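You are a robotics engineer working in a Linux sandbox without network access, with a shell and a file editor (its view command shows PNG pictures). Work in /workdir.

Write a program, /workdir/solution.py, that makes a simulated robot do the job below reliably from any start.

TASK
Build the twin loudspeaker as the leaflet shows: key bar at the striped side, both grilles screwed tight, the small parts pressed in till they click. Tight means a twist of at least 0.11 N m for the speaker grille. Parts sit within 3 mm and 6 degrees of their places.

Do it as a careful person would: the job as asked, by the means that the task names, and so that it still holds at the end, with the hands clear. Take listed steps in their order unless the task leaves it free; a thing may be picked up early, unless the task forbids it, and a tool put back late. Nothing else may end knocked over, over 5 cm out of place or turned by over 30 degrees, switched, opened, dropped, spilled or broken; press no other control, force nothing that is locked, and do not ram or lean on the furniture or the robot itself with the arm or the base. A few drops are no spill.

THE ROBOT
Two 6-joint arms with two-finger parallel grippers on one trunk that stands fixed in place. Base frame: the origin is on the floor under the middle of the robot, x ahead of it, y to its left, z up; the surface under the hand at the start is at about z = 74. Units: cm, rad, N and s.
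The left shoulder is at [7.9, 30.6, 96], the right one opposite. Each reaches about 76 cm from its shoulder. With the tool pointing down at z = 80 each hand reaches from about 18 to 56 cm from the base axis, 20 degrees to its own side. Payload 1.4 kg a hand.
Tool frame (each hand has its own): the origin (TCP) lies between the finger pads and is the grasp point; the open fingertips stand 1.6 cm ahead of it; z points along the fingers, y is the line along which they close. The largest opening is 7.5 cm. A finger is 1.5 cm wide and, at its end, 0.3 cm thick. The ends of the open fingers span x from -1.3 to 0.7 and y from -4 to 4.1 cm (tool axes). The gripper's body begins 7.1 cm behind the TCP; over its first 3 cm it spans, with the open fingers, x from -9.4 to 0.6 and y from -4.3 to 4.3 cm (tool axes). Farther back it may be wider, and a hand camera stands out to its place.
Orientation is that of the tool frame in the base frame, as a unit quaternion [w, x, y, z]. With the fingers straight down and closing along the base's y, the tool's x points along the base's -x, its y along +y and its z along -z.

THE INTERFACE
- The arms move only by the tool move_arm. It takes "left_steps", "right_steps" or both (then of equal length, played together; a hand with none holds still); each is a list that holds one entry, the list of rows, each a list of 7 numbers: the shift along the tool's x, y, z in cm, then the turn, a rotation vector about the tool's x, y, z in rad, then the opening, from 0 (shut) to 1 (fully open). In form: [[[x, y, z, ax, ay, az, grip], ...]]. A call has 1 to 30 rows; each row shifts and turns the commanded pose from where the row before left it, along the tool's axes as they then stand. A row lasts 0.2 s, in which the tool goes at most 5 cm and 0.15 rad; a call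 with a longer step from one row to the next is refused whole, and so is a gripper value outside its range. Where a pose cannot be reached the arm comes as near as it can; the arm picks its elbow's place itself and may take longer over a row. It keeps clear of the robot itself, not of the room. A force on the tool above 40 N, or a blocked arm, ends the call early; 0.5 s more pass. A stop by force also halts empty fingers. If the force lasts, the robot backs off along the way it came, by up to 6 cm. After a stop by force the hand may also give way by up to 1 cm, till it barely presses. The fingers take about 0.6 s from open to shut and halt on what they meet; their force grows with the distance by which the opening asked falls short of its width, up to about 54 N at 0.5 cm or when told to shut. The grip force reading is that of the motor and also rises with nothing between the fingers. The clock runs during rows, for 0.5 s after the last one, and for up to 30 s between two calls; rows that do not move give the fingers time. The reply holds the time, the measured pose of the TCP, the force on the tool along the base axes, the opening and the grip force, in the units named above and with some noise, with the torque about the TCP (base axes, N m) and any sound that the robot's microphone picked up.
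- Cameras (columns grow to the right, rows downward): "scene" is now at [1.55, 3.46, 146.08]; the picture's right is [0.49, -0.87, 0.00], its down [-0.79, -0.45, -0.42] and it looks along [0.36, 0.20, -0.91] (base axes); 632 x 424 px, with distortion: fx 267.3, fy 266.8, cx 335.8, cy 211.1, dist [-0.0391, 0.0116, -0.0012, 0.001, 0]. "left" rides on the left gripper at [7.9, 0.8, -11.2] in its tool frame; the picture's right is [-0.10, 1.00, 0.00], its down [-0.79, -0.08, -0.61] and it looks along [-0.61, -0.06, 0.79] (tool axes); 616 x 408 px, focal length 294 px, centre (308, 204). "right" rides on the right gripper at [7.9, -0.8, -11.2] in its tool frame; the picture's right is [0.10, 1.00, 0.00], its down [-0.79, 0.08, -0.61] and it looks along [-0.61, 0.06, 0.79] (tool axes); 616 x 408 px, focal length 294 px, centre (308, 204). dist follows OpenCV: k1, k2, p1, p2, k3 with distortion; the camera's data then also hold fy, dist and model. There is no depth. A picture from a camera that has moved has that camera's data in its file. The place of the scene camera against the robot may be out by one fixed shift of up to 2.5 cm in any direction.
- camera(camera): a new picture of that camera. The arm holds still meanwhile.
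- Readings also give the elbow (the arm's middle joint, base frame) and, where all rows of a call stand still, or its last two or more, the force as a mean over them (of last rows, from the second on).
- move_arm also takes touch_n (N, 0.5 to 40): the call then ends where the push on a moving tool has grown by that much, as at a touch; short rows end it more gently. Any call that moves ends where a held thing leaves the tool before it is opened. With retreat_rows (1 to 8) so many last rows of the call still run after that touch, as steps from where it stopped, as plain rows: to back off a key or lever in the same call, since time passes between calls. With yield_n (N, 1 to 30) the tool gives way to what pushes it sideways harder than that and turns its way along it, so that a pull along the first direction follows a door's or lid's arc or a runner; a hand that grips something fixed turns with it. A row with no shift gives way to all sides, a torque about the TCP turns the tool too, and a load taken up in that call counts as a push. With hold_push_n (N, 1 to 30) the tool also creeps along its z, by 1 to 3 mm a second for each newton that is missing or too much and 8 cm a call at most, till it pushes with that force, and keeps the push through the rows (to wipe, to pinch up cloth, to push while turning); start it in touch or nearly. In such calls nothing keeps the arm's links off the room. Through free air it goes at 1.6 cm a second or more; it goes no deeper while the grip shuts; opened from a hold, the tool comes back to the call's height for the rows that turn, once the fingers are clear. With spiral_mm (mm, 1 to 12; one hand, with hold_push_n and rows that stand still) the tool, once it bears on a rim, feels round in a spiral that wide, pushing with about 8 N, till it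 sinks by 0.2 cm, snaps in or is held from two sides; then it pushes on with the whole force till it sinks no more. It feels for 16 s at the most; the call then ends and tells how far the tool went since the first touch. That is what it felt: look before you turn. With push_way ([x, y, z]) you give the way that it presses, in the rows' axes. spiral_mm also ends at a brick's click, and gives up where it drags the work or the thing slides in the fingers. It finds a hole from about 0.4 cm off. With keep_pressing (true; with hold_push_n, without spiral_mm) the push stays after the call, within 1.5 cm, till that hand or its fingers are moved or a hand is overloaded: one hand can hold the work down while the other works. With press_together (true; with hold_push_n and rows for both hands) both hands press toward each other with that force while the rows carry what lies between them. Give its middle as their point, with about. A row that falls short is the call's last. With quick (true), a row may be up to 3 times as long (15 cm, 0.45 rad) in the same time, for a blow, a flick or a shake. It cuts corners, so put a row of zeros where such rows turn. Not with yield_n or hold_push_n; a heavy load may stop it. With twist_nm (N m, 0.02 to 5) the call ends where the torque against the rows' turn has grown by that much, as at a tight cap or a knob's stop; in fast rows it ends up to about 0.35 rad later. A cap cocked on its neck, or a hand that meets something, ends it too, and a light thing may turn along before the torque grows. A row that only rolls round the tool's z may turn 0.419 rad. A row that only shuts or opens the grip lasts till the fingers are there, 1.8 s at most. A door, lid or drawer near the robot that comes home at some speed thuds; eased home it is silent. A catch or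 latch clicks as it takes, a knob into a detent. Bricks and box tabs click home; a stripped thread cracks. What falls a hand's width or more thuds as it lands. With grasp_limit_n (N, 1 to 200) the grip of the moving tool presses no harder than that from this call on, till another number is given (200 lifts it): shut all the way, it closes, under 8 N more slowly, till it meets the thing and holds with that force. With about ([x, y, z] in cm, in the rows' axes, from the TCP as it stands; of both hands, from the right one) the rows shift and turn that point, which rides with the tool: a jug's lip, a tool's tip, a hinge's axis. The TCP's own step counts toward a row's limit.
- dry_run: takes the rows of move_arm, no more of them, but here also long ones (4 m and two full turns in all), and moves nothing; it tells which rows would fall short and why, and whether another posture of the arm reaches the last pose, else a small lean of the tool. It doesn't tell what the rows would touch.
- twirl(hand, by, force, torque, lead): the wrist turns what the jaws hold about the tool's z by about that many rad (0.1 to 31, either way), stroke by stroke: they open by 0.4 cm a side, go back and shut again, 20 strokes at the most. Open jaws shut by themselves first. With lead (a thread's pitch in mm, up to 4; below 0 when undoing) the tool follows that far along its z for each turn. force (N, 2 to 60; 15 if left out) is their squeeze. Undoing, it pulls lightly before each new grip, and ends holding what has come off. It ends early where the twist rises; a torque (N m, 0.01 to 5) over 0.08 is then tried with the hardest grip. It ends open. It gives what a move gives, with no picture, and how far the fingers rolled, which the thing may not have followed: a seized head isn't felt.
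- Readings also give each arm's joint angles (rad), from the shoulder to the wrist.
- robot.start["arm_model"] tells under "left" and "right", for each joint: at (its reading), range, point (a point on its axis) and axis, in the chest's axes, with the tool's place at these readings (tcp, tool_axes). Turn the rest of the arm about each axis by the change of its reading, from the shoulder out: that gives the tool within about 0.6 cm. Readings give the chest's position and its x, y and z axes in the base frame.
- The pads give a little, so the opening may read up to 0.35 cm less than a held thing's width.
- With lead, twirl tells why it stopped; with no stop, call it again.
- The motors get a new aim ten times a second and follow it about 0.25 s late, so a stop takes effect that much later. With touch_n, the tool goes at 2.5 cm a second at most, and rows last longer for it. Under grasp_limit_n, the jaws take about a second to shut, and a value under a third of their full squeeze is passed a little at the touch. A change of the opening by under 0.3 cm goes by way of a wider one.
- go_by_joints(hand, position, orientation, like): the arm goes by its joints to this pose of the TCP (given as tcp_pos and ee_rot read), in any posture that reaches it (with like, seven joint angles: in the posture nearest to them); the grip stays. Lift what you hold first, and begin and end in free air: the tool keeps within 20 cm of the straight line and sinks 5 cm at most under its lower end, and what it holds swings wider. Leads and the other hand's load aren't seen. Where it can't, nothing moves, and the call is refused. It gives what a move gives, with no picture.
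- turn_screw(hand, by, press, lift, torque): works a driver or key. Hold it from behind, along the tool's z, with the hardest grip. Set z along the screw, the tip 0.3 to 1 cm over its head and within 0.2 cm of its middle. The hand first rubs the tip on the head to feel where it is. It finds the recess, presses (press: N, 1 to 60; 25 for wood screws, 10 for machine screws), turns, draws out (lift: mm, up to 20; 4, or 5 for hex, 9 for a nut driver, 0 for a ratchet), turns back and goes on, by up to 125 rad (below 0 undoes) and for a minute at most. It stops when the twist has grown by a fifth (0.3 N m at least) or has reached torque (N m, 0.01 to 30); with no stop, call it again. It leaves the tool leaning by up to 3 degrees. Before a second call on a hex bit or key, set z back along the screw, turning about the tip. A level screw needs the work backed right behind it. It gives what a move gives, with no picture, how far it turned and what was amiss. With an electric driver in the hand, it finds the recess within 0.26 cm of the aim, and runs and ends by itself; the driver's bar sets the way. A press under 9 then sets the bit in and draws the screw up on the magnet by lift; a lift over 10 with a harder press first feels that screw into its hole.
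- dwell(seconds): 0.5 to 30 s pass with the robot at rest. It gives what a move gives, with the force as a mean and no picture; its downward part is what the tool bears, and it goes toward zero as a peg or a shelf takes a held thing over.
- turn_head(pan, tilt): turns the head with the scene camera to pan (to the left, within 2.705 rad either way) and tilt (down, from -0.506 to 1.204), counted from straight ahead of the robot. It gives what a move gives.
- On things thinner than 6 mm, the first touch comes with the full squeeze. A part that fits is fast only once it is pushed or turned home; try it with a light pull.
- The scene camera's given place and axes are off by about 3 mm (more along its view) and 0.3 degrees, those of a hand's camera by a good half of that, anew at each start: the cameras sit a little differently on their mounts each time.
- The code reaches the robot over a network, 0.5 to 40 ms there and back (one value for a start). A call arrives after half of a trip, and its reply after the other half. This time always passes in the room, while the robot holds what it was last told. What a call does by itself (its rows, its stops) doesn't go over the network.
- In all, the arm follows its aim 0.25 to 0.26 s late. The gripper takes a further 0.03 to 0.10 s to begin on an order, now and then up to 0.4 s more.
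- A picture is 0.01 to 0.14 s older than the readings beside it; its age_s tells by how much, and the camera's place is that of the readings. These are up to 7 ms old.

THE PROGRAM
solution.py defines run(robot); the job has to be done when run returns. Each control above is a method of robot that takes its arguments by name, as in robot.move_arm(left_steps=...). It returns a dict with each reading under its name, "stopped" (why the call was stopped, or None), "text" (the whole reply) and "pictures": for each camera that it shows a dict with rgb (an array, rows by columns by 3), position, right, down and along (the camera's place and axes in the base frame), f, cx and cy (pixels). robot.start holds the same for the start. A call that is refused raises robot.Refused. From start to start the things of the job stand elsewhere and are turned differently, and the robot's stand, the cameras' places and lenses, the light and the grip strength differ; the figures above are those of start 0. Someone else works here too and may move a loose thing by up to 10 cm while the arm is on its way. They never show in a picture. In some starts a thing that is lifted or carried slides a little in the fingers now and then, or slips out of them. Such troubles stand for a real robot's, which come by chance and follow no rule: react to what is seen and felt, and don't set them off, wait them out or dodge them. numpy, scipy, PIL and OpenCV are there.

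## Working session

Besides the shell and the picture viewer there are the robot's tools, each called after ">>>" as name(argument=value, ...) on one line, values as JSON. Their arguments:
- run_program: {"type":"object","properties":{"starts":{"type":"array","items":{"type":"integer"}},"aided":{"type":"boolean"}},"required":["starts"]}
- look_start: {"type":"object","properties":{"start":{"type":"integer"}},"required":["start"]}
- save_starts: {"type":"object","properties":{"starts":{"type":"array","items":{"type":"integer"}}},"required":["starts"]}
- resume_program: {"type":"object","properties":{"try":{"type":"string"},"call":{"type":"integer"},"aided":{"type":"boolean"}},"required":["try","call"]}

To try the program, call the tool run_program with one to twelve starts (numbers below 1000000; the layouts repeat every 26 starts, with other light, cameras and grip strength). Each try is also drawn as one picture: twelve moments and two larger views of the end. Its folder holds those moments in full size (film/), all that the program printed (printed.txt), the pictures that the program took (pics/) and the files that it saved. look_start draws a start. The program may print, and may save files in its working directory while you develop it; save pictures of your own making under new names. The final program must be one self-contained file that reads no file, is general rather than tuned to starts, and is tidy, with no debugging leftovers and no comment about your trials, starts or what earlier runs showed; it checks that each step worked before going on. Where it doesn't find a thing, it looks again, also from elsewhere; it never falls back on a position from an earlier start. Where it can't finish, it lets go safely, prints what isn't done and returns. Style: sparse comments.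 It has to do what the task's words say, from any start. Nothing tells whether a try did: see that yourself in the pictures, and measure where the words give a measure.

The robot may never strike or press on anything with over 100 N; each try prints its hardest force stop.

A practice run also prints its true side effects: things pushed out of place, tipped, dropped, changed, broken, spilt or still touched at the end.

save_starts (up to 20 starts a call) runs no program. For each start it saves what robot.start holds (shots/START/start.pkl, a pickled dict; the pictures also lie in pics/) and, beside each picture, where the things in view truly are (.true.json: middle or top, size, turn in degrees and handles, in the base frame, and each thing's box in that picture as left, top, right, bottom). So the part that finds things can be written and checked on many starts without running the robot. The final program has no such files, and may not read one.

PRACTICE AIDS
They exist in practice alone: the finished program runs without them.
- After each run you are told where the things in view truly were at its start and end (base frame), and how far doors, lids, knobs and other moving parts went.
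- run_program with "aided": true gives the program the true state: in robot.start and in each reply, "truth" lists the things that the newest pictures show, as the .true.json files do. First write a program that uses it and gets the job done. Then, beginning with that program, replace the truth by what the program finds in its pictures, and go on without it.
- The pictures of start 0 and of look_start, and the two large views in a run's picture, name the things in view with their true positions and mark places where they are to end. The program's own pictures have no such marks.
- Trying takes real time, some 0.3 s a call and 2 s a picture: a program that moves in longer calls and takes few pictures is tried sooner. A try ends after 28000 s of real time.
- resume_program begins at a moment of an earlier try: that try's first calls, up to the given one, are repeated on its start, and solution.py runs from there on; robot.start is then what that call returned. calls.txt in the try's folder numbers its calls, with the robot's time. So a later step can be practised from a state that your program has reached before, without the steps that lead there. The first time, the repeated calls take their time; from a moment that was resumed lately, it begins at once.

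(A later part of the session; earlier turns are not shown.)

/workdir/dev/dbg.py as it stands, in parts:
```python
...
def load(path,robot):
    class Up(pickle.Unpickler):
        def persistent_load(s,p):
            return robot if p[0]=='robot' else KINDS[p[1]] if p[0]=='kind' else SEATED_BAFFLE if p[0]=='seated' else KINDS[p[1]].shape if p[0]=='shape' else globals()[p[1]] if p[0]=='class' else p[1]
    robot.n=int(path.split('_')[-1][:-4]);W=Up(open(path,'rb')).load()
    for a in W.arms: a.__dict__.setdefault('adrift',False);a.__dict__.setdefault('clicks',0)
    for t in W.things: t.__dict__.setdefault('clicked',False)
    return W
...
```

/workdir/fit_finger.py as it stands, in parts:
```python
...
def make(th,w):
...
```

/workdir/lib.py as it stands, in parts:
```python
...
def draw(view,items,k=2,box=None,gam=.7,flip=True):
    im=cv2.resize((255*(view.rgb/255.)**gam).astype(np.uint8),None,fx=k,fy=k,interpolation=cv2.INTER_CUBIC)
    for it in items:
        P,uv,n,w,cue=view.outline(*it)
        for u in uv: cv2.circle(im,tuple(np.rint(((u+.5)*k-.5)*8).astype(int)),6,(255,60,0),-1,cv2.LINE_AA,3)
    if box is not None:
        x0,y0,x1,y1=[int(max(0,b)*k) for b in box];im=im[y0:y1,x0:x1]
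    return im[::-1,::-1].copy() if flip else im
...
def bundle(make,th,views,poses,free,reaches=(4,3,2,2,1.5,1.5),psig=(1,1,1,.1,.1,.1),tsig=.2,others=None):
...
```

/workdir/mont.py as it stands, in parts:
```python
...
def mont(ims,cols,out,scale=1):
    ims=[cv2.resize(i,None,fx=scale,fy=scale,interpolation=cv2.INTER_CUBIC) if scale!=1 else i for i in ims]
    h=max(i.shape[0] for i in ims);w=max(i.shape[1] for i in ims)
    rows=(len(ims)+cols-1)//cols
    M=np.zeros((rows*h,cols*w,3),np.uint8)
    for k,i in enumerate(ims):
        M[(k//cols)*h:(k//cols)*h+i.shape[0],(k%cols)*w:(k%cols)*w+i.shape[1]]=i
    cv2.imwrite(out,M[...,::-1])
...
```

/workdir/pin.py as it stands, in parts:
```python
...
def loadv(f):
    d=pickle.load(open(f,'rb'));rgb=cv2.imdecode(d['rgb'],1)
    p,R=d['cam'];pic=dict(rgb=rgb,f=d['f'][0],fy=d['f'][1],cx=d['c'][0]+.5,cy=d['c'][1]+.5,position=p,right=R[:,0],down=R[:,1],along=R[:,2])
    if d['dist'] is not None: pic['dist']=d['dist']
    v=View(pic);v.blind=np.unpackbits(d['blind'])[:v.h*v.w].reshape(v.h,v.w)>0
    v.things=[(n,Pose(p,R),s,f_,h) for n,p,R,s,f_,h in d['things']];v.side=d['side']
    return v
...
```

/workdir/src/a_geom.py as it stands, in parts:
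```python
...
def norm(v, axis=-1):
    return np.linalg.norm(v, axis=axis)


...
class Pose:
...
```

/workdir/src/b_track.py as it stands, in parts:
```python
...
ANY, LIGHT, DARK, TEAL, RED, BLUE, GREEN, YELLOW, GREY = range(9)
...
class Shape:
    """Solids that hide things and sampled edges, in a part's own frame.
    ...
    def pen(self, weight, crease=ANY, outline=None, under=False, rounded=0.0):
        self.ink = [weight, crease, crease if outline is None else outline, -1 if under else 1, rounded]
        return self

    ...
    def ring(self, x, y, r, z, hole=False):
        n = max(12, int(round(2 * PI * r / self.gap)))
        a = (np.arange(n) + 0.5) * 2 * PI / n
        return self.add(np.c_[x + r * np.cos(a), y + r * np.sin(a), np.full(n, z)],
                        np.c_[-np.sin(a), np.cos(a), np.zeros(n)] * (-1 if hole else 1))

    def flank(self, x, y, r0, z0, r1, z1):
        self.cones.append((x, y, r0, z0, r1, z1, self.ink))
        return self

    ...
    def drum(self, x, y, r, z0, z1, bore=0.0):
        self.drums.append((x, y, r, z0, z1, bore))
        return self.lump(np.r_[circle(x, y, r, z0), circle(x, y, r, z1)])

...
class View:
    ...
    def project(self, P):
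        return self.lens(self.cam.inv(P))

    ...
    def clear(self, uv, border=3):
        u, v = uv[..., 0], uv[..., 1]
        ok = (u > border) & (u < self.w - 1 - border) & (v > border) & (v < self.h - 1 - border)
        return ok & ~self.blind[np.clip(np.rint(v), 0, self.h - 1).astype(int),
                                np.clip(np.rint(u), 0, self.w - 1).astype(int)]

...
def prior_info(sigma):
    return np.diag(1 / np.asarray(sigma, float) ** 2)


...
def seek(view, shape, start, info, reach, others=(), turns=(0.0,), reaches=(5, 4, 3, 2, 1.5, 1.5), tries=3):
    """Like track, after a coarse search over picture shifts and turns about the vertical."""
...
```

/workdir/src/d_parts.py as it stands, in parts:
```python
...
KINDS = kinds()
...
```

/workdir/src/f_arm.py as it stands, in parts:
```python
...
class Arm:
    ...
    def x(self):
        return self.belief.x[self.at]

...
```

View /workdir/v/a.png

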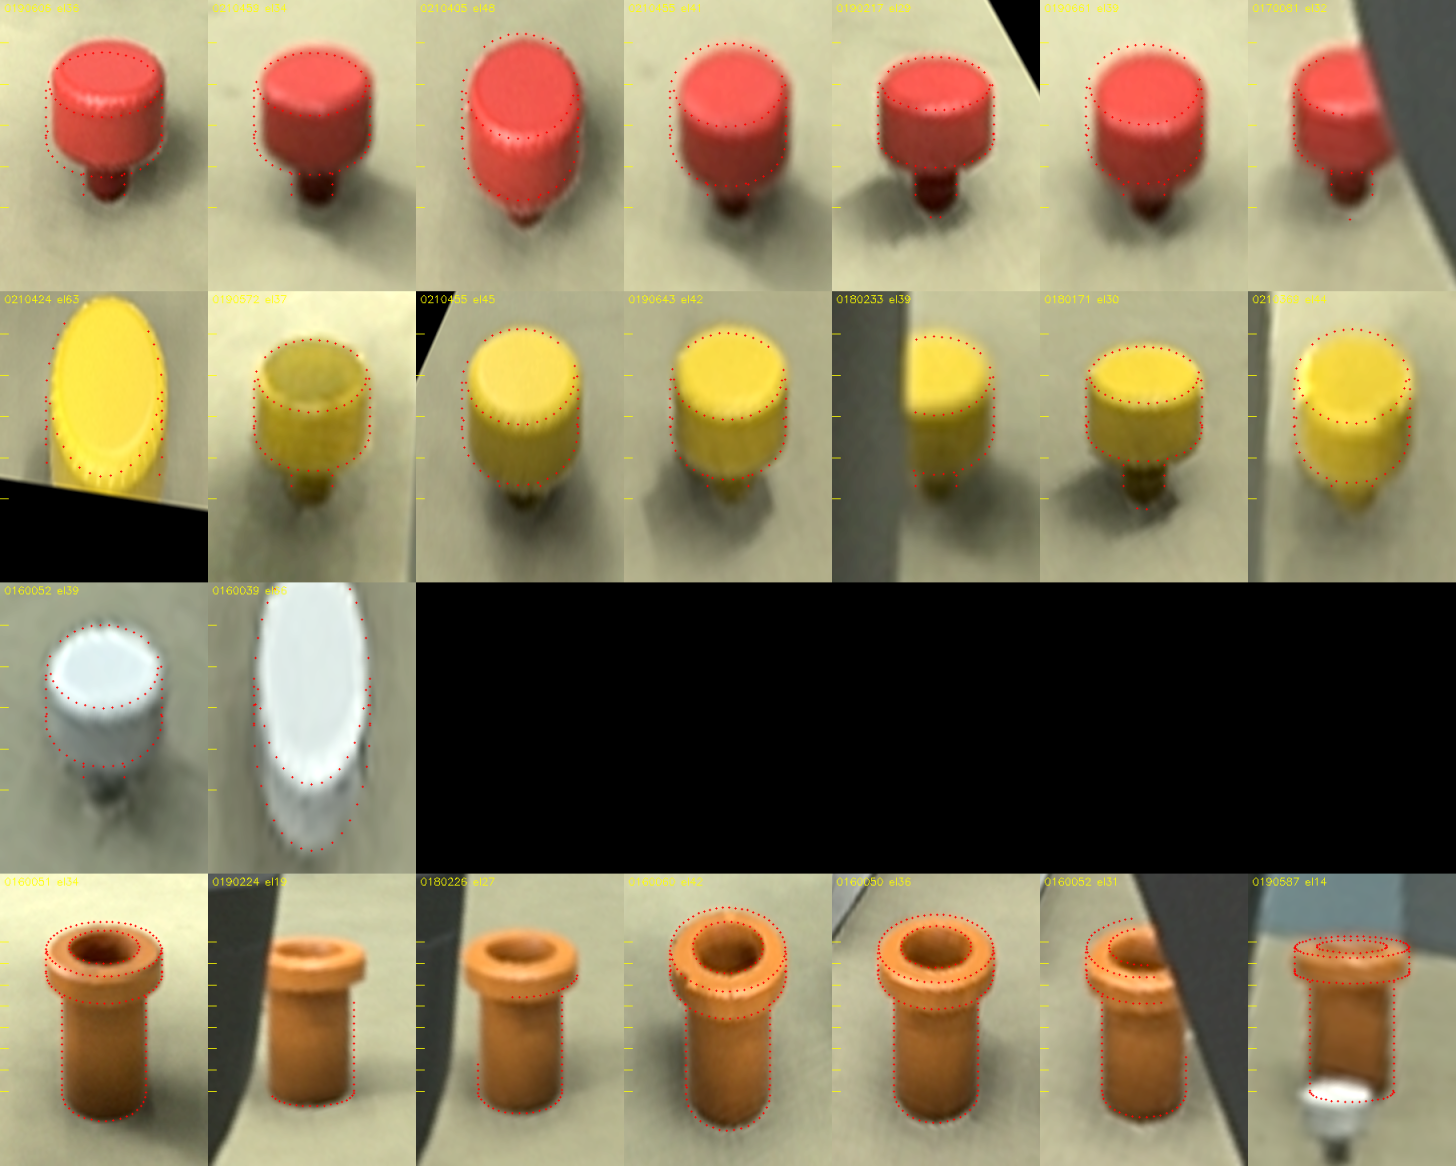

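```bash
cd /workdir; cat > fit_pins.py <<'E'
from pin import *
def views(name,runs='0[12][1678]_*',far=24,n=40):
    c=[]
    for f in sorted(glob.glob('runs/%s/v*.pkl'%runs)):
        d=pickle.load(open(f,'rb'))
        for t in d['things']:
            e=d['cam'][0]-t[1]
            if t[0]==name and t[3] and not t[4] and norm(e)<far and d['side']!='head' and t[1][2]<(90 if t[5] else 74.5): c.append((norm(e),f,Pose(t[1],t[2]),t[5]))
    c.sort(key=lambda x:x[0]);out=[];seen=[]
    for s,f,pose,held in c:
        if sum(norm(pose.p-p)<1. for p in seen)>=4: continue
        v=loadv(f)
        if not v.clear(v.project(pose(KINDS[name].hull*[.6,.6,1])),3).all(): continue
        seen.append(pose.p);out.append((v,pose,f,held))
        if len(out)>=n: break
    return out
def pin(cue,r=.7,z0=1.42,z1=1.95,rd=.13,c=.13,rs=.22,zt=.3,rt=.1,ri=.55,rb=.03):
    S=Shape(.12).drum(0,0,rs-.02,0.1,z0).drum(0,0,r-.015,z0,z1-c).drum(0,0,r-c,z0,z1-.01)
    S.pen(1,ANY,cue,rounded=rd).ring(0,0,r,z1);S.E[:,6]=1
    S.pen(.5,LIGHT,cue).ring(0,0,r,z1-c)
    S.pen(.4,ANY).ring(0,0,ri,z1)
    S.pen(1,ANY,cue,True,rb).ring(0,0,r,z0).pen(1,cue).flank(0,0,r,z0,r,z1-.13)
    S.pen(1,cue).flank(0,0,rs,.3,rs,z0).flank(0,0,rt,.06,rs,zt).pen(1,ANY,cue,True,.09).ring(0,0,.11,0)
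    return S
def show(V,ps,S,k=8,n=12):
    ims=[]
    for (v,_,f,h),p in list(zip(V,ps))[::max(1,len(V)//n)][:n]:
        u=v.project(p([0,0,S.E[:,2].max()/2]));r=22 if S.E[:,2].max()<2.5 else 40
        ims.append(draw(v,[(S,p)],k=150/r,box=(u[0]-r,u[1]-r,u[0]+r,u[1]+r),gam=.8))
    return ims
if __name__=='__main__':
  ims=[]
  for name,cue,th in (('rivet',ANY,dict(z0=1.42,z1=1.95,rs=.22)),('red',RED,dict(z0=.8,z1=1.55,rs=.25)),('yellow',YELLOW,dict(z0=.8,z1=1.55,rs=.25))):
    V=views(name);th=dict(r=.7,rd=.13,c=.13,zt=.3,rt=.1,ri=.55,**th);make=lambda **k:pin(cue,**k)
    I=prior_info([.15,.15,.03,.01,.01,.002]);S=make(**th)
    F=[seek(v,S,p,I,6,reaches=(2,2,1.5,1.5)) for v,p,f,h in V];O=[seek(v,KINDS[name].shape,p,I,6,reaches=(2,2,1.5,1.5)).match for v,p,f,h in V]
    print(name,len(V));print('old',np.array(O));print('new',np.array([f.match for f in F]))
    keep=[i for i,f in enumerate(F) if f.match>.35];V=[V[i] for i in keep]
    th,ps=bundle(make,th,[d[0] for d in V],[F[i].pose for i in keep],['r','z0','z1','rd','c','rs','ri'],reaches=(2,2,1.5,1.5,1.5),psig=(.2,.2,.05,.004,.004,.002),tsig=.1)
    ims+=show(V,ps,make(**th),n=12 if name=='rivet' else 3)
  mont(ims,6,'v/a.png')
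E
python fit_pins.py
```

```text
rivet 38
old [0.79 0.73 0.32 0.37 0.36 0.36 0.37 0.29 0.54 0.39 0.4  0.58 0.71 0.74 0.71 0.66 0.63 0.29 0.5  0.65 0.67 0.4  0.4  0.47 0.83 0.7  0.68 0.69 0.75 0.71 0.77 0.71 0.72
 0.77 0.74 0.66 0.62 0.62]
new [0.61 0.6  0.61 0.61 0.62 0.64 0.58 0.58 0.6  0.58 0.58 0.63 0.6  0.62 0.64 0.58 0.54 0.62 0.57 0.57 0.62 0.64 0.61 0.62 0.68 0.59 0.58 0.6  0.62 0.61 0.59 0.63 0.63
 0.64 0.66 0.58 0.55 0.62]
match [0.76 0.74 0.7  0.67 0.7  0.69 0.69 0.67 0.65 0.7  0.7  0.67 0.67 0.68 0.71 0.64 0.63 0.65 0.65 0.65 0.66 0.73 0.74 0.73 0.77 0.67 0.64 0.64 0.66 0.62 0.7  0.73 0.73
 0.7  0.71 0.61 0.57 0.79]
r=0.693(0.002), z0=1.372(0.019), z1=2.000(0.018), rd=0.218(0.009), c=0.145(0.005), rs=0.246(0.003), ri=0.564(0.003)
red 4
old [0.79 0.78 0.76 0.77]
new [0.66 0.67 0.61 0.66]
match [0.81 0.81 0.8  0.78]
r=0.678(0.005), z0=0.797(0.053), z1=1.569(0.049), rd=0.125(0.016), c=0.062(0.008), rs=0.292(0.036), ri=0.594(0.008)
yellow 4
old [0.77 0.75 0.76 0.72]
new [0.6  0.68 0.62 0.64]
match [0.77 0.75 0.75 0.76]
r=0.678(0.005), z0=0.794(0.057), z1=1.559(0.054), rd=0.141(0.024), c=0.087(0.014), rs=0.250(0.100), ri=0.604(0.011)
```

View /workdir/v/a.png

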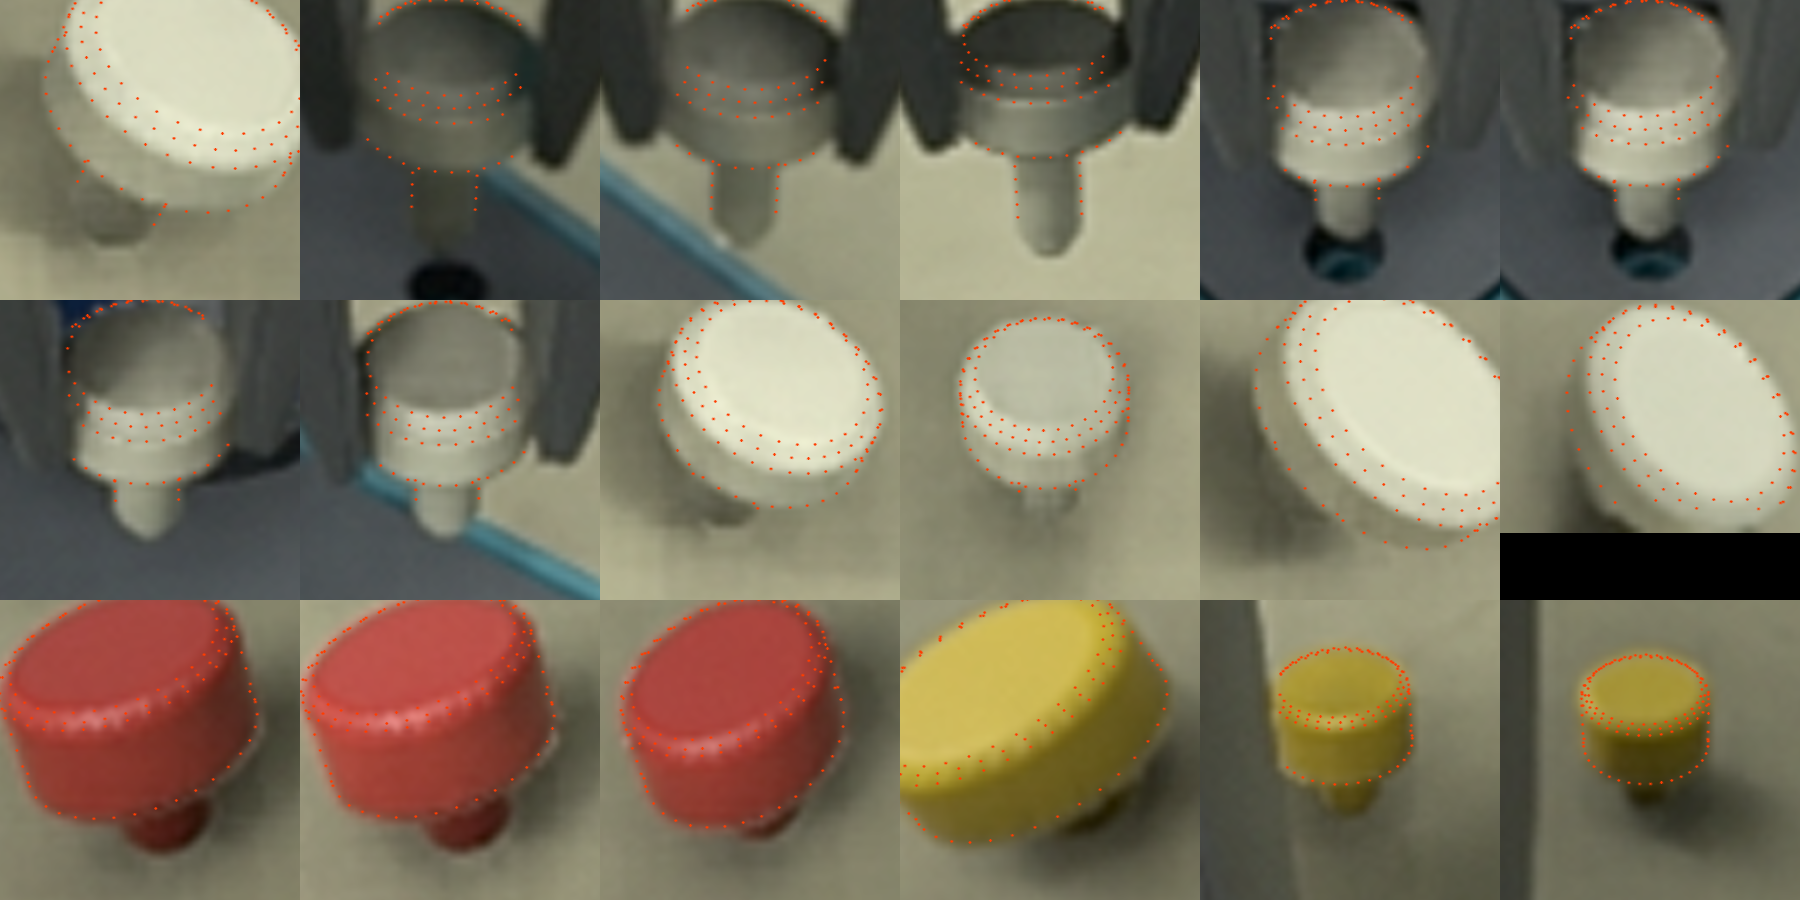

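```bash
cd /workdir; ls; wc -l src/*; cat mk.sh; cat src/a_geom.py src/b_track.py
```

```text
__pycache__
cal1.py
cal2.py
cal20.pkl
cal25.pkl
cal3.py
cal4.py
col.py
col2.py
data.py
dev
f1.py
f2.py
f3.py
fit_case.py
fit_finger.py
fit_parts.py
fit_pins.py
grid.py
k1.py
k2.py
k3.py
lib.py
mk.sh
mont.py
ov.py
p1.py
p2.py
pics
pin.py
runs
shots
side.py
solution.py
src
start0
sv.py
t1.py
truths.py
v
zo.py
   151 src/a_geom.py
   339 src/b_track.py
    60 src/c_hand.py
   181 src/d_parts.py
    71 src/e_belief.py
   273 src/f_arm.py
    96 src/g_things.py
   171 src/h_find.py
   155 src/i_sight.py
   272 src/j_motion.py
   249 src/k_plan.py
   247 src/l_handle.py
    55 src/m_job.py
  2320 total
#!/bin/bash
# concatenate src (+ an optional dev file that overrides run) into solution.py
cat src/*.py "$@" > solution.py; python -m py_compile solution.py
import numpy as np
import cv2
from scipy import ndimage
from scipy.optimize import least_squares, linear_sum_assignment
from scipy.spatial.transform import Rotation

PI = np.pi
SIDES = {"left": -1, "right": 1}
DOWN = np.diag([-1.0, 1.0, -1.0])
UP = np.array([0.0, 0.0, 1.0])
TABLE = 74.0


# ---------------------------------------------------------------- geometry

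def rx(a):
    c, s = np.cos(a), np.sin(a)
    return np.array([[1, 0, 0], [0, c, -s], [0, s, c]])


def ry(a):
    c, s = np.cos(a), np.sin(a)
    return np.array([[c, 0, s], [0, 1, 0], [-s, 0, c]])


def rz(a):
    c, s = np.cos(a), np.sin(a)
    return np.array([[c, -s, 0], [s, c, 0], [0, 0, 1]])


def rotm(v):
    return cv2.Rodrigues(np.asarray(v, float))[0]


def rotv(R):
    return Rotation.from_matrix(R).as_rotvec()


def wrap(a, period=2 * PI):
    return (a + period / 2) % period - period / 2


def norm(v, axis=-1):
    return np.linalg.norm(v, axis=axis)


def unit(v):
    v = np.asarray(v, float)
    return v / np.maximum(norm(v), 1e-9)[..., None]


def skew(v):
    return np.array([[0, -v[2], v[1]], [v[2], 0, -v[0]], [-v[1], v[0], 0]])


class Pose:
    def __init__(self, p=(0, 0, 0), R=None):
        self.p = np.array(p, float)
        self.R = np.eye(3) if R is None else np.array(R, float)

    def __matmul__(self, o):
        return Pose(self.p + self.R @ o.p, self.R @ o.R)

    def __call__(self, pts):
        return np.asarray(pts, float) @ self.R.T + self.p

    @property
    def inv(self):
        return Pose(-self.R.T @ self.p, self.R.T)

    @property
    def yaw(self):
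        return np.arctan2(self.R[1, 0] - self.R[0, 1], self.R[0, 0] + self.R[1, 1])

    @property
    def tilt(self):
        return np.arccos(np.clip(self.R[2, 2], -1, 1))

    def shifted(self, d):
        return Pose(self.p + d, self.R)

    def nudged(self, x):
        """Shift by x[:3] and turn by x[3:] about its own origin, both in the parent's axes."""
        return Pose(self.p + x[:3], rotm(x[3:]) @ self.R)

    def minus(self, o):
        return np.r_[self.p - o.p, rotv(self.R @ o.R.T)]


def flat(x, y, yaw=0.0, z=TABLE):
    return Pose([x, y, z], rz(yaw))


# ---------------------------------------------------------------- kinematics

Q_LO = np.array([-2.583, -1.536, 0.035, -1.536, 0.035, -2.059])
Q_HI = np.array([3.019, 2.059, 3.054, 1.536, 3.107, 2.059])
WRIST_TCP = np.array([4.4, 0.0, 16.63])
UPPER, FORE, BEND = 26.4, np.hypot(6, 24.5), np.arctan2(6, 24.5)


def shoulder(side):
    return np.array([6.0, -30.0 * SIDES[side], 96.0])


def chain(side, q):
    """Joint points, joint axes and the tool's pose."""
    s = SIDES[side]
    A = rz(s * q[0])
    p1 = shoulder(side)
    p2 = p1 + 2 * A[:, 0]
    p3 = p2 + UPPER * (A @ ry(q[1]))[:, 2]
    p4 = p3 + A @ ry(q[1] + q[2]) @ [-6, 0, 24.5]
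    B = A @ ry(q[1] + q[2] + q[3])
    w = p4 + 7.4 * B[:, 2]
    R = B @ rx(s * (q[4] - PI / 2)) @ rz(s * q[5])
    axes = [s * UP, A[:, 1], A[:, 1], A[:, 1], s * B[:, 0], s * R[:, 2]]
    return np.array([p1, p2, p3, p4, w, w]), np.array(axes), Pose(w + R @ WRIST_TCP, R)


def fk(side, q):
    return chain(side, q)[2]


def jacobian(side, q):
    pts, axes, tool = chain(side, q)
    return np.vstack([np.cross(axes, tool.p - pts).T, axes.T])


def ik(side, pose):
    s = SIDES[side]
    w = pose.p - pose.R @ WRIST_TCP - shoulder(side)
    a = np.arctan2(w[1], w[0])
    M = rz(-a) @ pose.R
    pitch = np.arctan2(M[0, 2], M[2, 2]) % (2 * PI)
    r, z = np.hypot(w[0], w[1]) - 2 - 7.4 * np.sin(pitch), w[2] - 7.4 * np.cos(pitch)
    c = (r * r + z * z - UPPER ** 2 - FORE ** 2) / (2 * UPPER * FORE)
    if abs(c) > 1:
        return None
    e = np.arccos(c)
    q2 = np.arctan2(r, z) - np.arctan2(FORE * np.sin(e), UPPER + FORE * c)
    return np.array([s * a, q2, e + BEND, pitch - q2 - e - BEND,
                     PI / 2 + s * np.arcsin(np.clip(-M[1, 2], -1, 1)), s * np.arctan2(M[1, 0], M[1, 1])])


def cam_mount(side):
    s = SIDES[side]
    along = unit([-0.609, 0.06 * s, 0.791])
    right = np.array([0.0975 * s, 0.995, 0.0])
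    right = unit(right - along * (along @ right))
    return Pose([7.92, -0.75 * s, -11.22], np.c_[right, np.cross(along, right), along])


# ---------------------------------------------------------------- shapes and edge tracking

ANY, LIGHT, DARK, TEAL, RED, BLUE, GREEN, YELLOW, GREY = range(9)
CUES = unit([(0, 0, 0), (1, 1, 1), (-1, -1, -1), (-1, 0.35, 0.65), (1, -0.6, -0.4), (-0.7, -0.3, 1),
             (-0.8, 1, -0.2), (0.6, 0.4, -1), (1, -0.5, -0.5)])


def circle(x, y, r, z, n=16):
    a = np.arange(n) * 2 * PI / n
    return np.c_[x + r * np.cos(a), y + r * np.sin(a), np.full(n, z)]


class Shape:
    """Solids that hide things and sampled edges, in a part's own frame.

    Seen from above, an edge has the part's material on its left. Its cues tell how that side differs
    from the other: one for when both faces at the edge show, one for when it is an outline."""

    def __init__(self, gap=0.25):
        self.gap = gap
        self.boxes, self.drums, self.cones, self.lumps = [], [], [], []
        self.E = np.zeros((0, 11))
        self.pen(1).paint(None)

    def paint(self, colour):
        self.colour = colour
        return self

    def lump(self, P):
        if self.colour:
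            self.lumps.append((np.array(P, float), self.colour))
        return self

    def pen(self, weight, crease=ANY, outline=None, under=False, rounded=0.0):
        self.ink = [weight, crease, crease if outline is None else outline, -1 if under else 1, rounded]
        return self

    def add(self, P, T):
        self.E = np.r_[self.E, np.c_[P, T, np.tile(self.ink, (len(P), 1))]]
        return self

    def line(self, a, b, trim=0.06):
        a, b = np.array(a, float), np.array(b, float)
        d, t = norm(b - a) - 2 * trim, unit(b - a)
        n = max(1, int(round(d / self.gap)))
        return self.add(a + t * (trim + (np.arange(n)[:, None] + 0.5) * d / n), np.tile(t, (n, 1)))

    def rect(self, x, y, hx, hy, z, trim=0.06, hole=False):
        xy = [(x - hx, y - hy), (x + hx, y - hy), (x + hx, y + hy), (x - hx, y + hy)][::-1 if hole else 1]
        for a, b in zip(xy, xy[1:] + xy[:1]):
            self.line([*a, z], [*b, z], trim)
        return self

    def uprights(self, x, y, hx, hy, z0, z1):
        for a, b in ((1, 1), (1, -1), (-1, 1), (-1, -1)):
            self.line([x + a * hx, y + b * hy, z0], [x + a * hx, y + b * hy, z1])
        return self

    def ring(self, x, y, r, z, hole=False):
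        n = max(12, int(round(2 * PI * r / self.gap)))
        a = (np.arange(n) + 0.5) * 2 * PI / n
        return self.add(np.c_[x + r * np.cos(a), y + r * np.sin(a), np.full(n, z)],
                        np.c_[-np.sin(a), np.cos(a), np.zeros(n)] * (-1 if hole else 1))

    def flank(self, x, y, r0, z0, r1, z1):
        self.cones.append((x, y, r0, z0, r1, z1, self.ink))
        return self

    def box(self, x, y, hx, hy, z0, z1, holes=()):
        self.boxes.append((np.array([x - hx, y - hy, z0]), np.array([x + hx, y + hy, z1]), holes))
        return self.lump([(x + a, y + b, z) for a in (-hx, hx) for b in (-hy, hy) for z in (z0, z1)])

    def drum(self, x, y, r, z0, z1, bore=0.0):
        self.drums.append((x, y, r, z0, z1, bore))
        return self.lump(np.r_[circle(x, y, r, z0), circle(x, y, r, z1)])

    def turned(self, r, z0, z1, side, top=LIGHT, rounded=0.0):
        """A cylinder about the z axis with its edges."""
        self.drum(0, 0, r - 0.1 * rounded, z0, z1 - 0.3 * rounded)
        self.pen(1, top, top if side == ANY else side, rounded=rounded).ring(0, 0, r, z1)
        weight = 0.5 if side == ANY else 1
        return self.pen(weight, ANY, side, True).ring(0, 0, r, z0).pen(weight, side).flank(0, 0, r, z0, r, z1 - rounded)

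    def block(self, hx, hy, z0, z1, side, rounded=0.0):
        cut, trim = 0.3 * rounded, rounded + 0.06
        self.box(0, 0, hx - cut, hy - cut, z0 + cut, z1 - cut)
        self.pen(1, LIGHT, LIGHT if side == ANY else side, rounded=rounded).rect(0, 0, hx, hy, z1, trim)
        return self.pen(0.5 if side == ANY else 1, ANY, side, True, rounded).rect(0, 0, hx, hy, z0, trim)

    def distance(self, P):
        """How far each point is from the nearest solid; below zero inside it."""
        out = np.full(len(P), np.inf)
        for lo, hi, _ in self.boxes:
            d = np.maximum(lo - P, P - hi)
            out = np.minimum(out, norm(np.maximum(d, 0)) + np.minimum(d.max(1), 0))
        for x, y, r, z0, z1, bore in self.drums:
            s = np.hypot(P[:, 0] - x, P[:, 1] - y)
            a, b = np.maximum(s - r, bore - s if bore else -r), np.maximum(z0 - P[:, 2], P[:, 2] - z1)
            out = np.minimum(out, np.hypot(np.maximum(a, 0), np.maximum(b, 0)) + np.minimum(np.maximum(a, b), 0))
        return out

    def edges(self, eye):
        """Points, tangents, weights and cues of all samples, with the outlines of round bodies seen from eye."""
        rows = [self.E]
        for x, y, r0, z0, r1, z1, ink in self.cones:
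            d = np.hypot(eye[0] - x, eye[1] - y)
            c = (r0 * (z1 - z0) + (r1 - r0) * (eye[2] - z0)) / max(d * (z1 - z0), 1e-6)
            if abs(c) < 0.95:
                n = max(2, int(round(np.hypot(z1 - z0, r1 - r0) / self.gap)))
                u = ((np.arange(n) + 0.5) / n)[:, None]
                for s in (1, -1):
                    a = np.arctan2(eye[1] - y, eye[0] - x) + s * np.arccos(c)
                    lo = np.array([x + r0 * np.cos(a), y + r0 * np.sin(a), z0])
                    hi = np.array([x + r1 * np.cos(a), y + r1 * np.sin(a), z1])
                    rows.append(np.c_[lo + u * (hi - lo), np.tile([*(s * unit(hi - lo)), *ink], (n, 1))])
        E = np.concatenate(rows)
        P, T = E[:, :3], E[:, 3:6]
        above = np.where((eye[2] > P[:, 2]) | (T[:, 2] != 0), 1, -1)
        out = np.cross(T, UP)
        crease = ((out * (eye - P)).sum(1) > 0.3) & (above == E[:, 9])
        corner, graze = out + E[:, 9:10] * UP, unit(np.cross(T, eye - P))
        bulge = np.where(crease[:, None], corner * 0.707, graze * np.sign((graze * corner).sum(1))[:, None])
        return (P + E[:, 10:] * (bulge - corner), T * above[:, None], E[:, 6] * np.where(crease & (E[:, 10] > 0.06), 0.3, 1),
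                np.where(crease, E[:, 7], E[:, 8]).astype(int))

    def hides(self, P, eye, grow=-0.012):
        """Which of the points P lie behind a solid, seen from eye."""
        D = eye - P
        D = np.where(np.abs(D) < 1e-9, 1e-9, D)
        out = np.zeros(len(P), bool)

        def inside(t, x, y, r):
            return np.hypot(P[:, 0] + t * D[:, 0] - x, P[:, 1] + t * D[:, 1] - y) < r

        for lo, hi, holes in self.boxes:
            a, b = (lo - grow - P) / D, (hi + grow - P) / D
            t0, t1 = np.maximum(np.minimum(a, b).max(1), 0), np.minimum(np.maximum(a, b).min(1), 1)
            hit = t0 < t1
            for x, y, r in holes:
                hit &= ~(inside(t0, x, y, r - grow) & inside(t1, x, y, r - grow))
            out |= hit
        dd = D[:, 0] ** 2 + D[:, 1] ** 2
        for x, y, r, z0, z1, bore in self.drums:
            ox, oy = P[:, 0] - x, P[:, 1] - y
            mid = -(ox * D[:, 0] + oy * D[:, 1]) / dd
            half = np.sqrt(np.maximum(mid ** 2 - (ox ** 2 + oy ** 2 - (r + grow) ** 2) / dd, 0))
            a, b = (z0 - grow - P[:, 2]) / D[:, 2], (z1 + grow - P[:, 2]) / D[:, 2]
            t0 = np.maximum(np.maximum(mid - half, np.minimum(a, b)), 0)
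            t1 = np.minimum(np.minimum(mid + half, np.maximum(a, b)), 1)
            hit = t0 < t1
            if bore:
                hit &= ~(inside(t0, x, y, bore - grow) & inside(t1, x, y, bore - grow))
            out |= hit
        return out


class View:
    """A picture, its lens, and the camera's pose as far as it is known."""

    def __init__(self, pic):
        self.rgb = np.ascontiguousarray(pic["rgb"])
        self.h, self.w = self.rgb.shape[:2]
        self.f = np.array([pic["f"], pic.get("fy", pic["f"])], float)
        self.c = np.array([pic["cx"], pic["cy"]], float) - 0.5
        self.dist = np.array(pic["dist"], float) if "dist" in pic else None
        U, _, V = np.linalg.svd(np.c_[pic["right"], pic["down"], pic["along"]])
        self.told = Pose(pic["position"], U @ V)
        self.cam = self.told
        self.blind = np.zeros((self.h, self.w), bool)
        self.soft = cv2.GaussianBlur(self.rgb.astype(np.float32), (0, 0), 0.6)
        self.tone = 110 * np.log(1 + self.soft / 40)
        self.slope = self.owner = self.errors = self.colours = None

    def lens(self, Q):
        x = Q[..., :2] / np.maximum(Q[..., 2:], 0.5)
        if self.dist is not None:
            k1, k2, p1, p2, k3 = self.dist
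            r = np.minimum((x ** 2).sum(-1), 3.0)
            a, b = x[..., 0], x[..., 1]
            g = 1 + r * (k1 + r * (k2 + r * k3))
            x = np.stack([a * g + 2 * p1 * a * b + p2 * (r + 2 * a * a),
                          b * g + p1 * (r + 2 * b * b) + 2 * p2 * a * b], -1)
        return x * self.f + self.c

    def project(self, P):
        return self.lens(self.cam.inv(P))

    def ray(self, uv):
        x = (np.asarray(uv, float) - self.c) / self.f
        one = np.ones(x.shape[:-1] + (1,))
        y = x
        for _ in range(0 if self.dist is None else 6):
            y = y + x - (self.lens(np.concatenate([y, one], -1)) - self.c) / self.f
        return np.concatenate([y, one], -1) @ self.cam.R.T

    def at_height(self, uv, z):
        d = self.ray(uv)
        return self.cam.p + d * ((z - self.cam.p[2]) / np.minimum(d[..., 2:], -1e-3))

    def clear(self, uv, border=3):
        u, v = uv[..., 0], uv[..., 1]
        ok = (u > border) & (u < self.w - 1 - border) & (v > border) & (v < self.h - 1 - border)
        return ok & ~self.blind[np.clip(np.rint(v), 0, self.h - 1).astype(int),
                                np.clip(np.rint(u), 0, self.w - 1).astype(int)]

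    def sample(self, uv, img=None):
        uv = np.asarray(uv, np.float32)
        flat_uv = uv.reshape(-1, 2)
        pad = np.zeros((-len(flat_uv) % 512, 2), np.float32)
        grid = np.r_[flat_uv, pad].reshape(-1, 512, 2)
        img = self.tone if img is None else img
        out = cv2.remap(img, grid, None, cv2.INTER_LINEAR, borderMode=cv2.BORDER_REPLICATE)
        return out.reshape(-1, *img.shape[2:])[:len(flat_uv)].reshape(*uv.shape[:-1], *img.shape[2:])

    def outline(self, shape, pose, others=()):
        """The visible edge samples of a shape: points, pixels, inward pixel normals, weights and cues."""
        eye = pose.inv(self.cam.p)
        P, T, W, C = shape.edges(eye)
        Q = self.cam.inv(pose(P))
        uv = self.lens(Q)
        k = np.flatnonzero(self.clear(uv) & (Q[:, 2] > 3))
        k = k[~shape.hides(P[k], eye)]
        for other, at, grow in others:
            k = k[~other.hides(at.inv(pose(P[k])), at.inv(self.cam.p), grow)]
        t = (self.project(pose(P[k] + 0.01 * T[k])) - uv[k]) * 100 * shape.gap
        return P[k], uv[k], unit(t)[:, ::-1] * [1, -1], W[k] * np.minimum(norm(t) / 3, 1), C[k]

    def snap(self, uv, n, cue, reach):
        """Offset to the likeliest edge near each sample, and its strength."""
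        s = np.arange(-reach - 1, reach + 1.25, 0.5)
        t = n[:, ::-1] * [1, -1]
        pts = uv[:, None, None] + s[None, :, None, None] * n[:, None, None] \
            + np.array([-1.0, 0, 1.0])[None, None, :, None] * t[:, None, None]
        prof = self.sample(pts, self.soft).mean(2)
        step = (prof[:, 2:] - prof[:, :-2]) / np.sqrt(3)
        gain = 110 / (40 + prof[:, 1:-1])

        def strength(step):
            return np.where(cue[:, None] == ANY, norm(step), (step * CUES[cue][:, None]).sum(2))

        g = strength(step * gain)
        ok = self.clear(pts[:, 1:-1, 1], 1)
        mid = g[:, 1:-1]
        peak = (mid >= g[:, :-2]) & (mid > g[:, 2:]) & (mid > 0) & ok[:, :-2] & ok[:, 2:]
        score = peak * mid / (np.abs(mid) + 8) * np.exp(-0.7 * (s[2:-2] / reach) ** 2)
        i, j = np.arange(len(uv)), score.argmax(1) + 1
        found, g = score.max(1) > 0, strength(step * gain[i, j][:, None])
        j = np.clip(j - 1 + np.argmax([g[i, j - 1], g[i, j], g[i, j + 1]], 0), 1, g.shape[1] - 2)
        a, b, c = g[i, j - 1], g[i, j], g[i, j + 1]
        return found * (s[j + 1] + np.clip(0.25 * (a - c) / np.minimum(a - 2 * b + c, -1e-6), -0.5, 0.5)), b * found

    def shift_scores(self, uv, n, w, cue, reach):
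        """How well the samples lie on edges, for every picture shift up to reach."""
        r = int(min(reach, 79))
        if self.slope is None:
            self.slope = [np.pad(cv2.Sobel(self.tone, cv2.CV_32F, i, 1 - i, scale=0.125 / 3 ** 0.5)
                                 * ~self.blind[..., None], ((80, 80), (80, 80), (0, 0))) for i in (1, 0)]
        px = np.rint(uv).astype(int) + 80
        lo, hi = px.min(0) - r, px.max(0) + r + 1
        gx, gy = (g[lo[1]:hi[1], lo[0]:hi[0]] for g in self.slope)
        way = np.rint(np.arctan2(n[:, 1], n[:, 0]) / (PI / 8)).astype(int) % np.where(cue == ANY, 8, 16)
        total = np.zeros((2 * r + 1, 2 * r + 1), np.float32)
        for c in set(cue):
            ax, ay = (gx, gy) if c == ANY else (g @ CUES[c].astype(np.float32) for g in (gx, gy))
            for k in set(way[cue == c]):
                co, si = float(np.cos(k * PI / 8)), float(np.sin(k * PI / 8))
                across, along = ax * co + ay * si, ay * co - ax * si
                g = (across ** 2 - along ** 2).sum(2) if c == ANY else across * np.abs(across) - along ** 2
                g = np.maximum(g, 0)
                g = cv2.GaussianBlur(g / (g + 6), (0, 0), 0.8)
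                pick = (cue == c) & (way == k)
                for (u, v), wk in zip(px[pick] - lo, w[pick]):
                    total += wk * g[v - r:v + r + 1, u - r:u + r + 1]
        return total / max(w.sum(), 1e-6)


class Fit:
    def __init__(self, pose, info, match, count):
        self.pose, self.info, self.match, self.count = pose, info, match, count

    def __repr__(self):
        return "match %.2f of %d" % (self.match, self.count)


def prior_info(sigma):
    return np.diag(1 / np.asarray(sigma, float) ** 2)


def track(view, shape, start, info, others=(), reaches=(5, 3, 2, 1.5, 1.5), mean=None):
    """Refine a shape's pose in a view; info is the prior's information about mean."""
    pose, mean = start, mean or start
    H, match, total = np.zeros((6, 6)), 0.0, 0.0
    for reach in reaches:
        P, uv, n, w, cue = view.outline(shape, pose, others)
        if len(P) < 6:
            return Fit(pose, np.zeros((6, 6)), 0.0, 0)
        d, g = view.snap(uv, n, cue, reach)
        goal = ((uv + d[:, None] * n) * n).sum(1)
        sure = g * g / (g * g + 25)
        X = pose(P)
        dn = np.stack([((view.project(X + e * 0.01) - uv) * n).sum(1) * 100 for e in np.eye(3)], 1)
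        J = np.c_[dn, np.cross(X - pose.p, dn)]
        scale = min(1.0, 60 / w.sum()) / 0.5 ** 2
        for width in (reach, 0.7 * reach, 0.5 * reach):
            r = goal - (view.project(pose(P)) * n).sum(1)
            k = scale * w * sure / (1 + (r / max(width, 0.6)) ** 2) ** 2
            H = J.T @ (J * k[:, None])
            pose = pose.nudged(np.linalg.solve(H + info, J.T @ (k * r) + info @ mean.minus(pose)))
        r = goal - (view.project(pose(P)) * n).sum(1)
        total = w.sum()
        match = (w * g * g / (g * g + 4) * np.exp(-(r / 0.9) ** 2)).sum() / total
    return Fit(pose, H, match, total)


def seek(view, shape, start, info, reach, others=(), turns=(0.0,), reaches=(5, 4, 3, 2, 1.5, 1.5), tries=3):
    """Like track, after a coarse search over picture shifts and turns about the vertical."""
    found = []
    for a in turns:
        pose = start.nudged([0, 0, 0, 0, 0, a])
        P, uv, n, w, cue = view.outline(shape, pose, others)
        if len(P) < 6:
            continue
        k = slice(None, None, max(1, len(P) // 300))
        score = view.shift_scores(uv[k], n[k], w[k], cue[k], reach)
        peaks = np.argwhere(score == ndimage.maximum_filter(score, 5))
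        for v, u in peaks[np.argsort(-score[tuple(peaks.T)])[:tries]]:
            found.append((score[v, u], pose, pose(P).mean(0), np.array([u, v]) - len(score) // 2))
    best = Fit(start, np.zeros((6, 6)), 0.0, 0)
    for _, pose, mid, shift in sorted(found, key=lambda f: -f[0])[:tries]:
        at = view.project(mid)
        G = np.stack([(view.project(mid + e * 0.01) - at) * 100 for e in np.eye(3)], 1)
        J = np.c_[G, -G @ skew(mid - pose.p)]
        pose = pose.nudged(np.linalg.solve(J.T @ J + info, J.T @ shift))
        fit = track(view, shape, pose, info, others, reaches, start)
        if fit.match > best.match:
            best = fit
    return best
```

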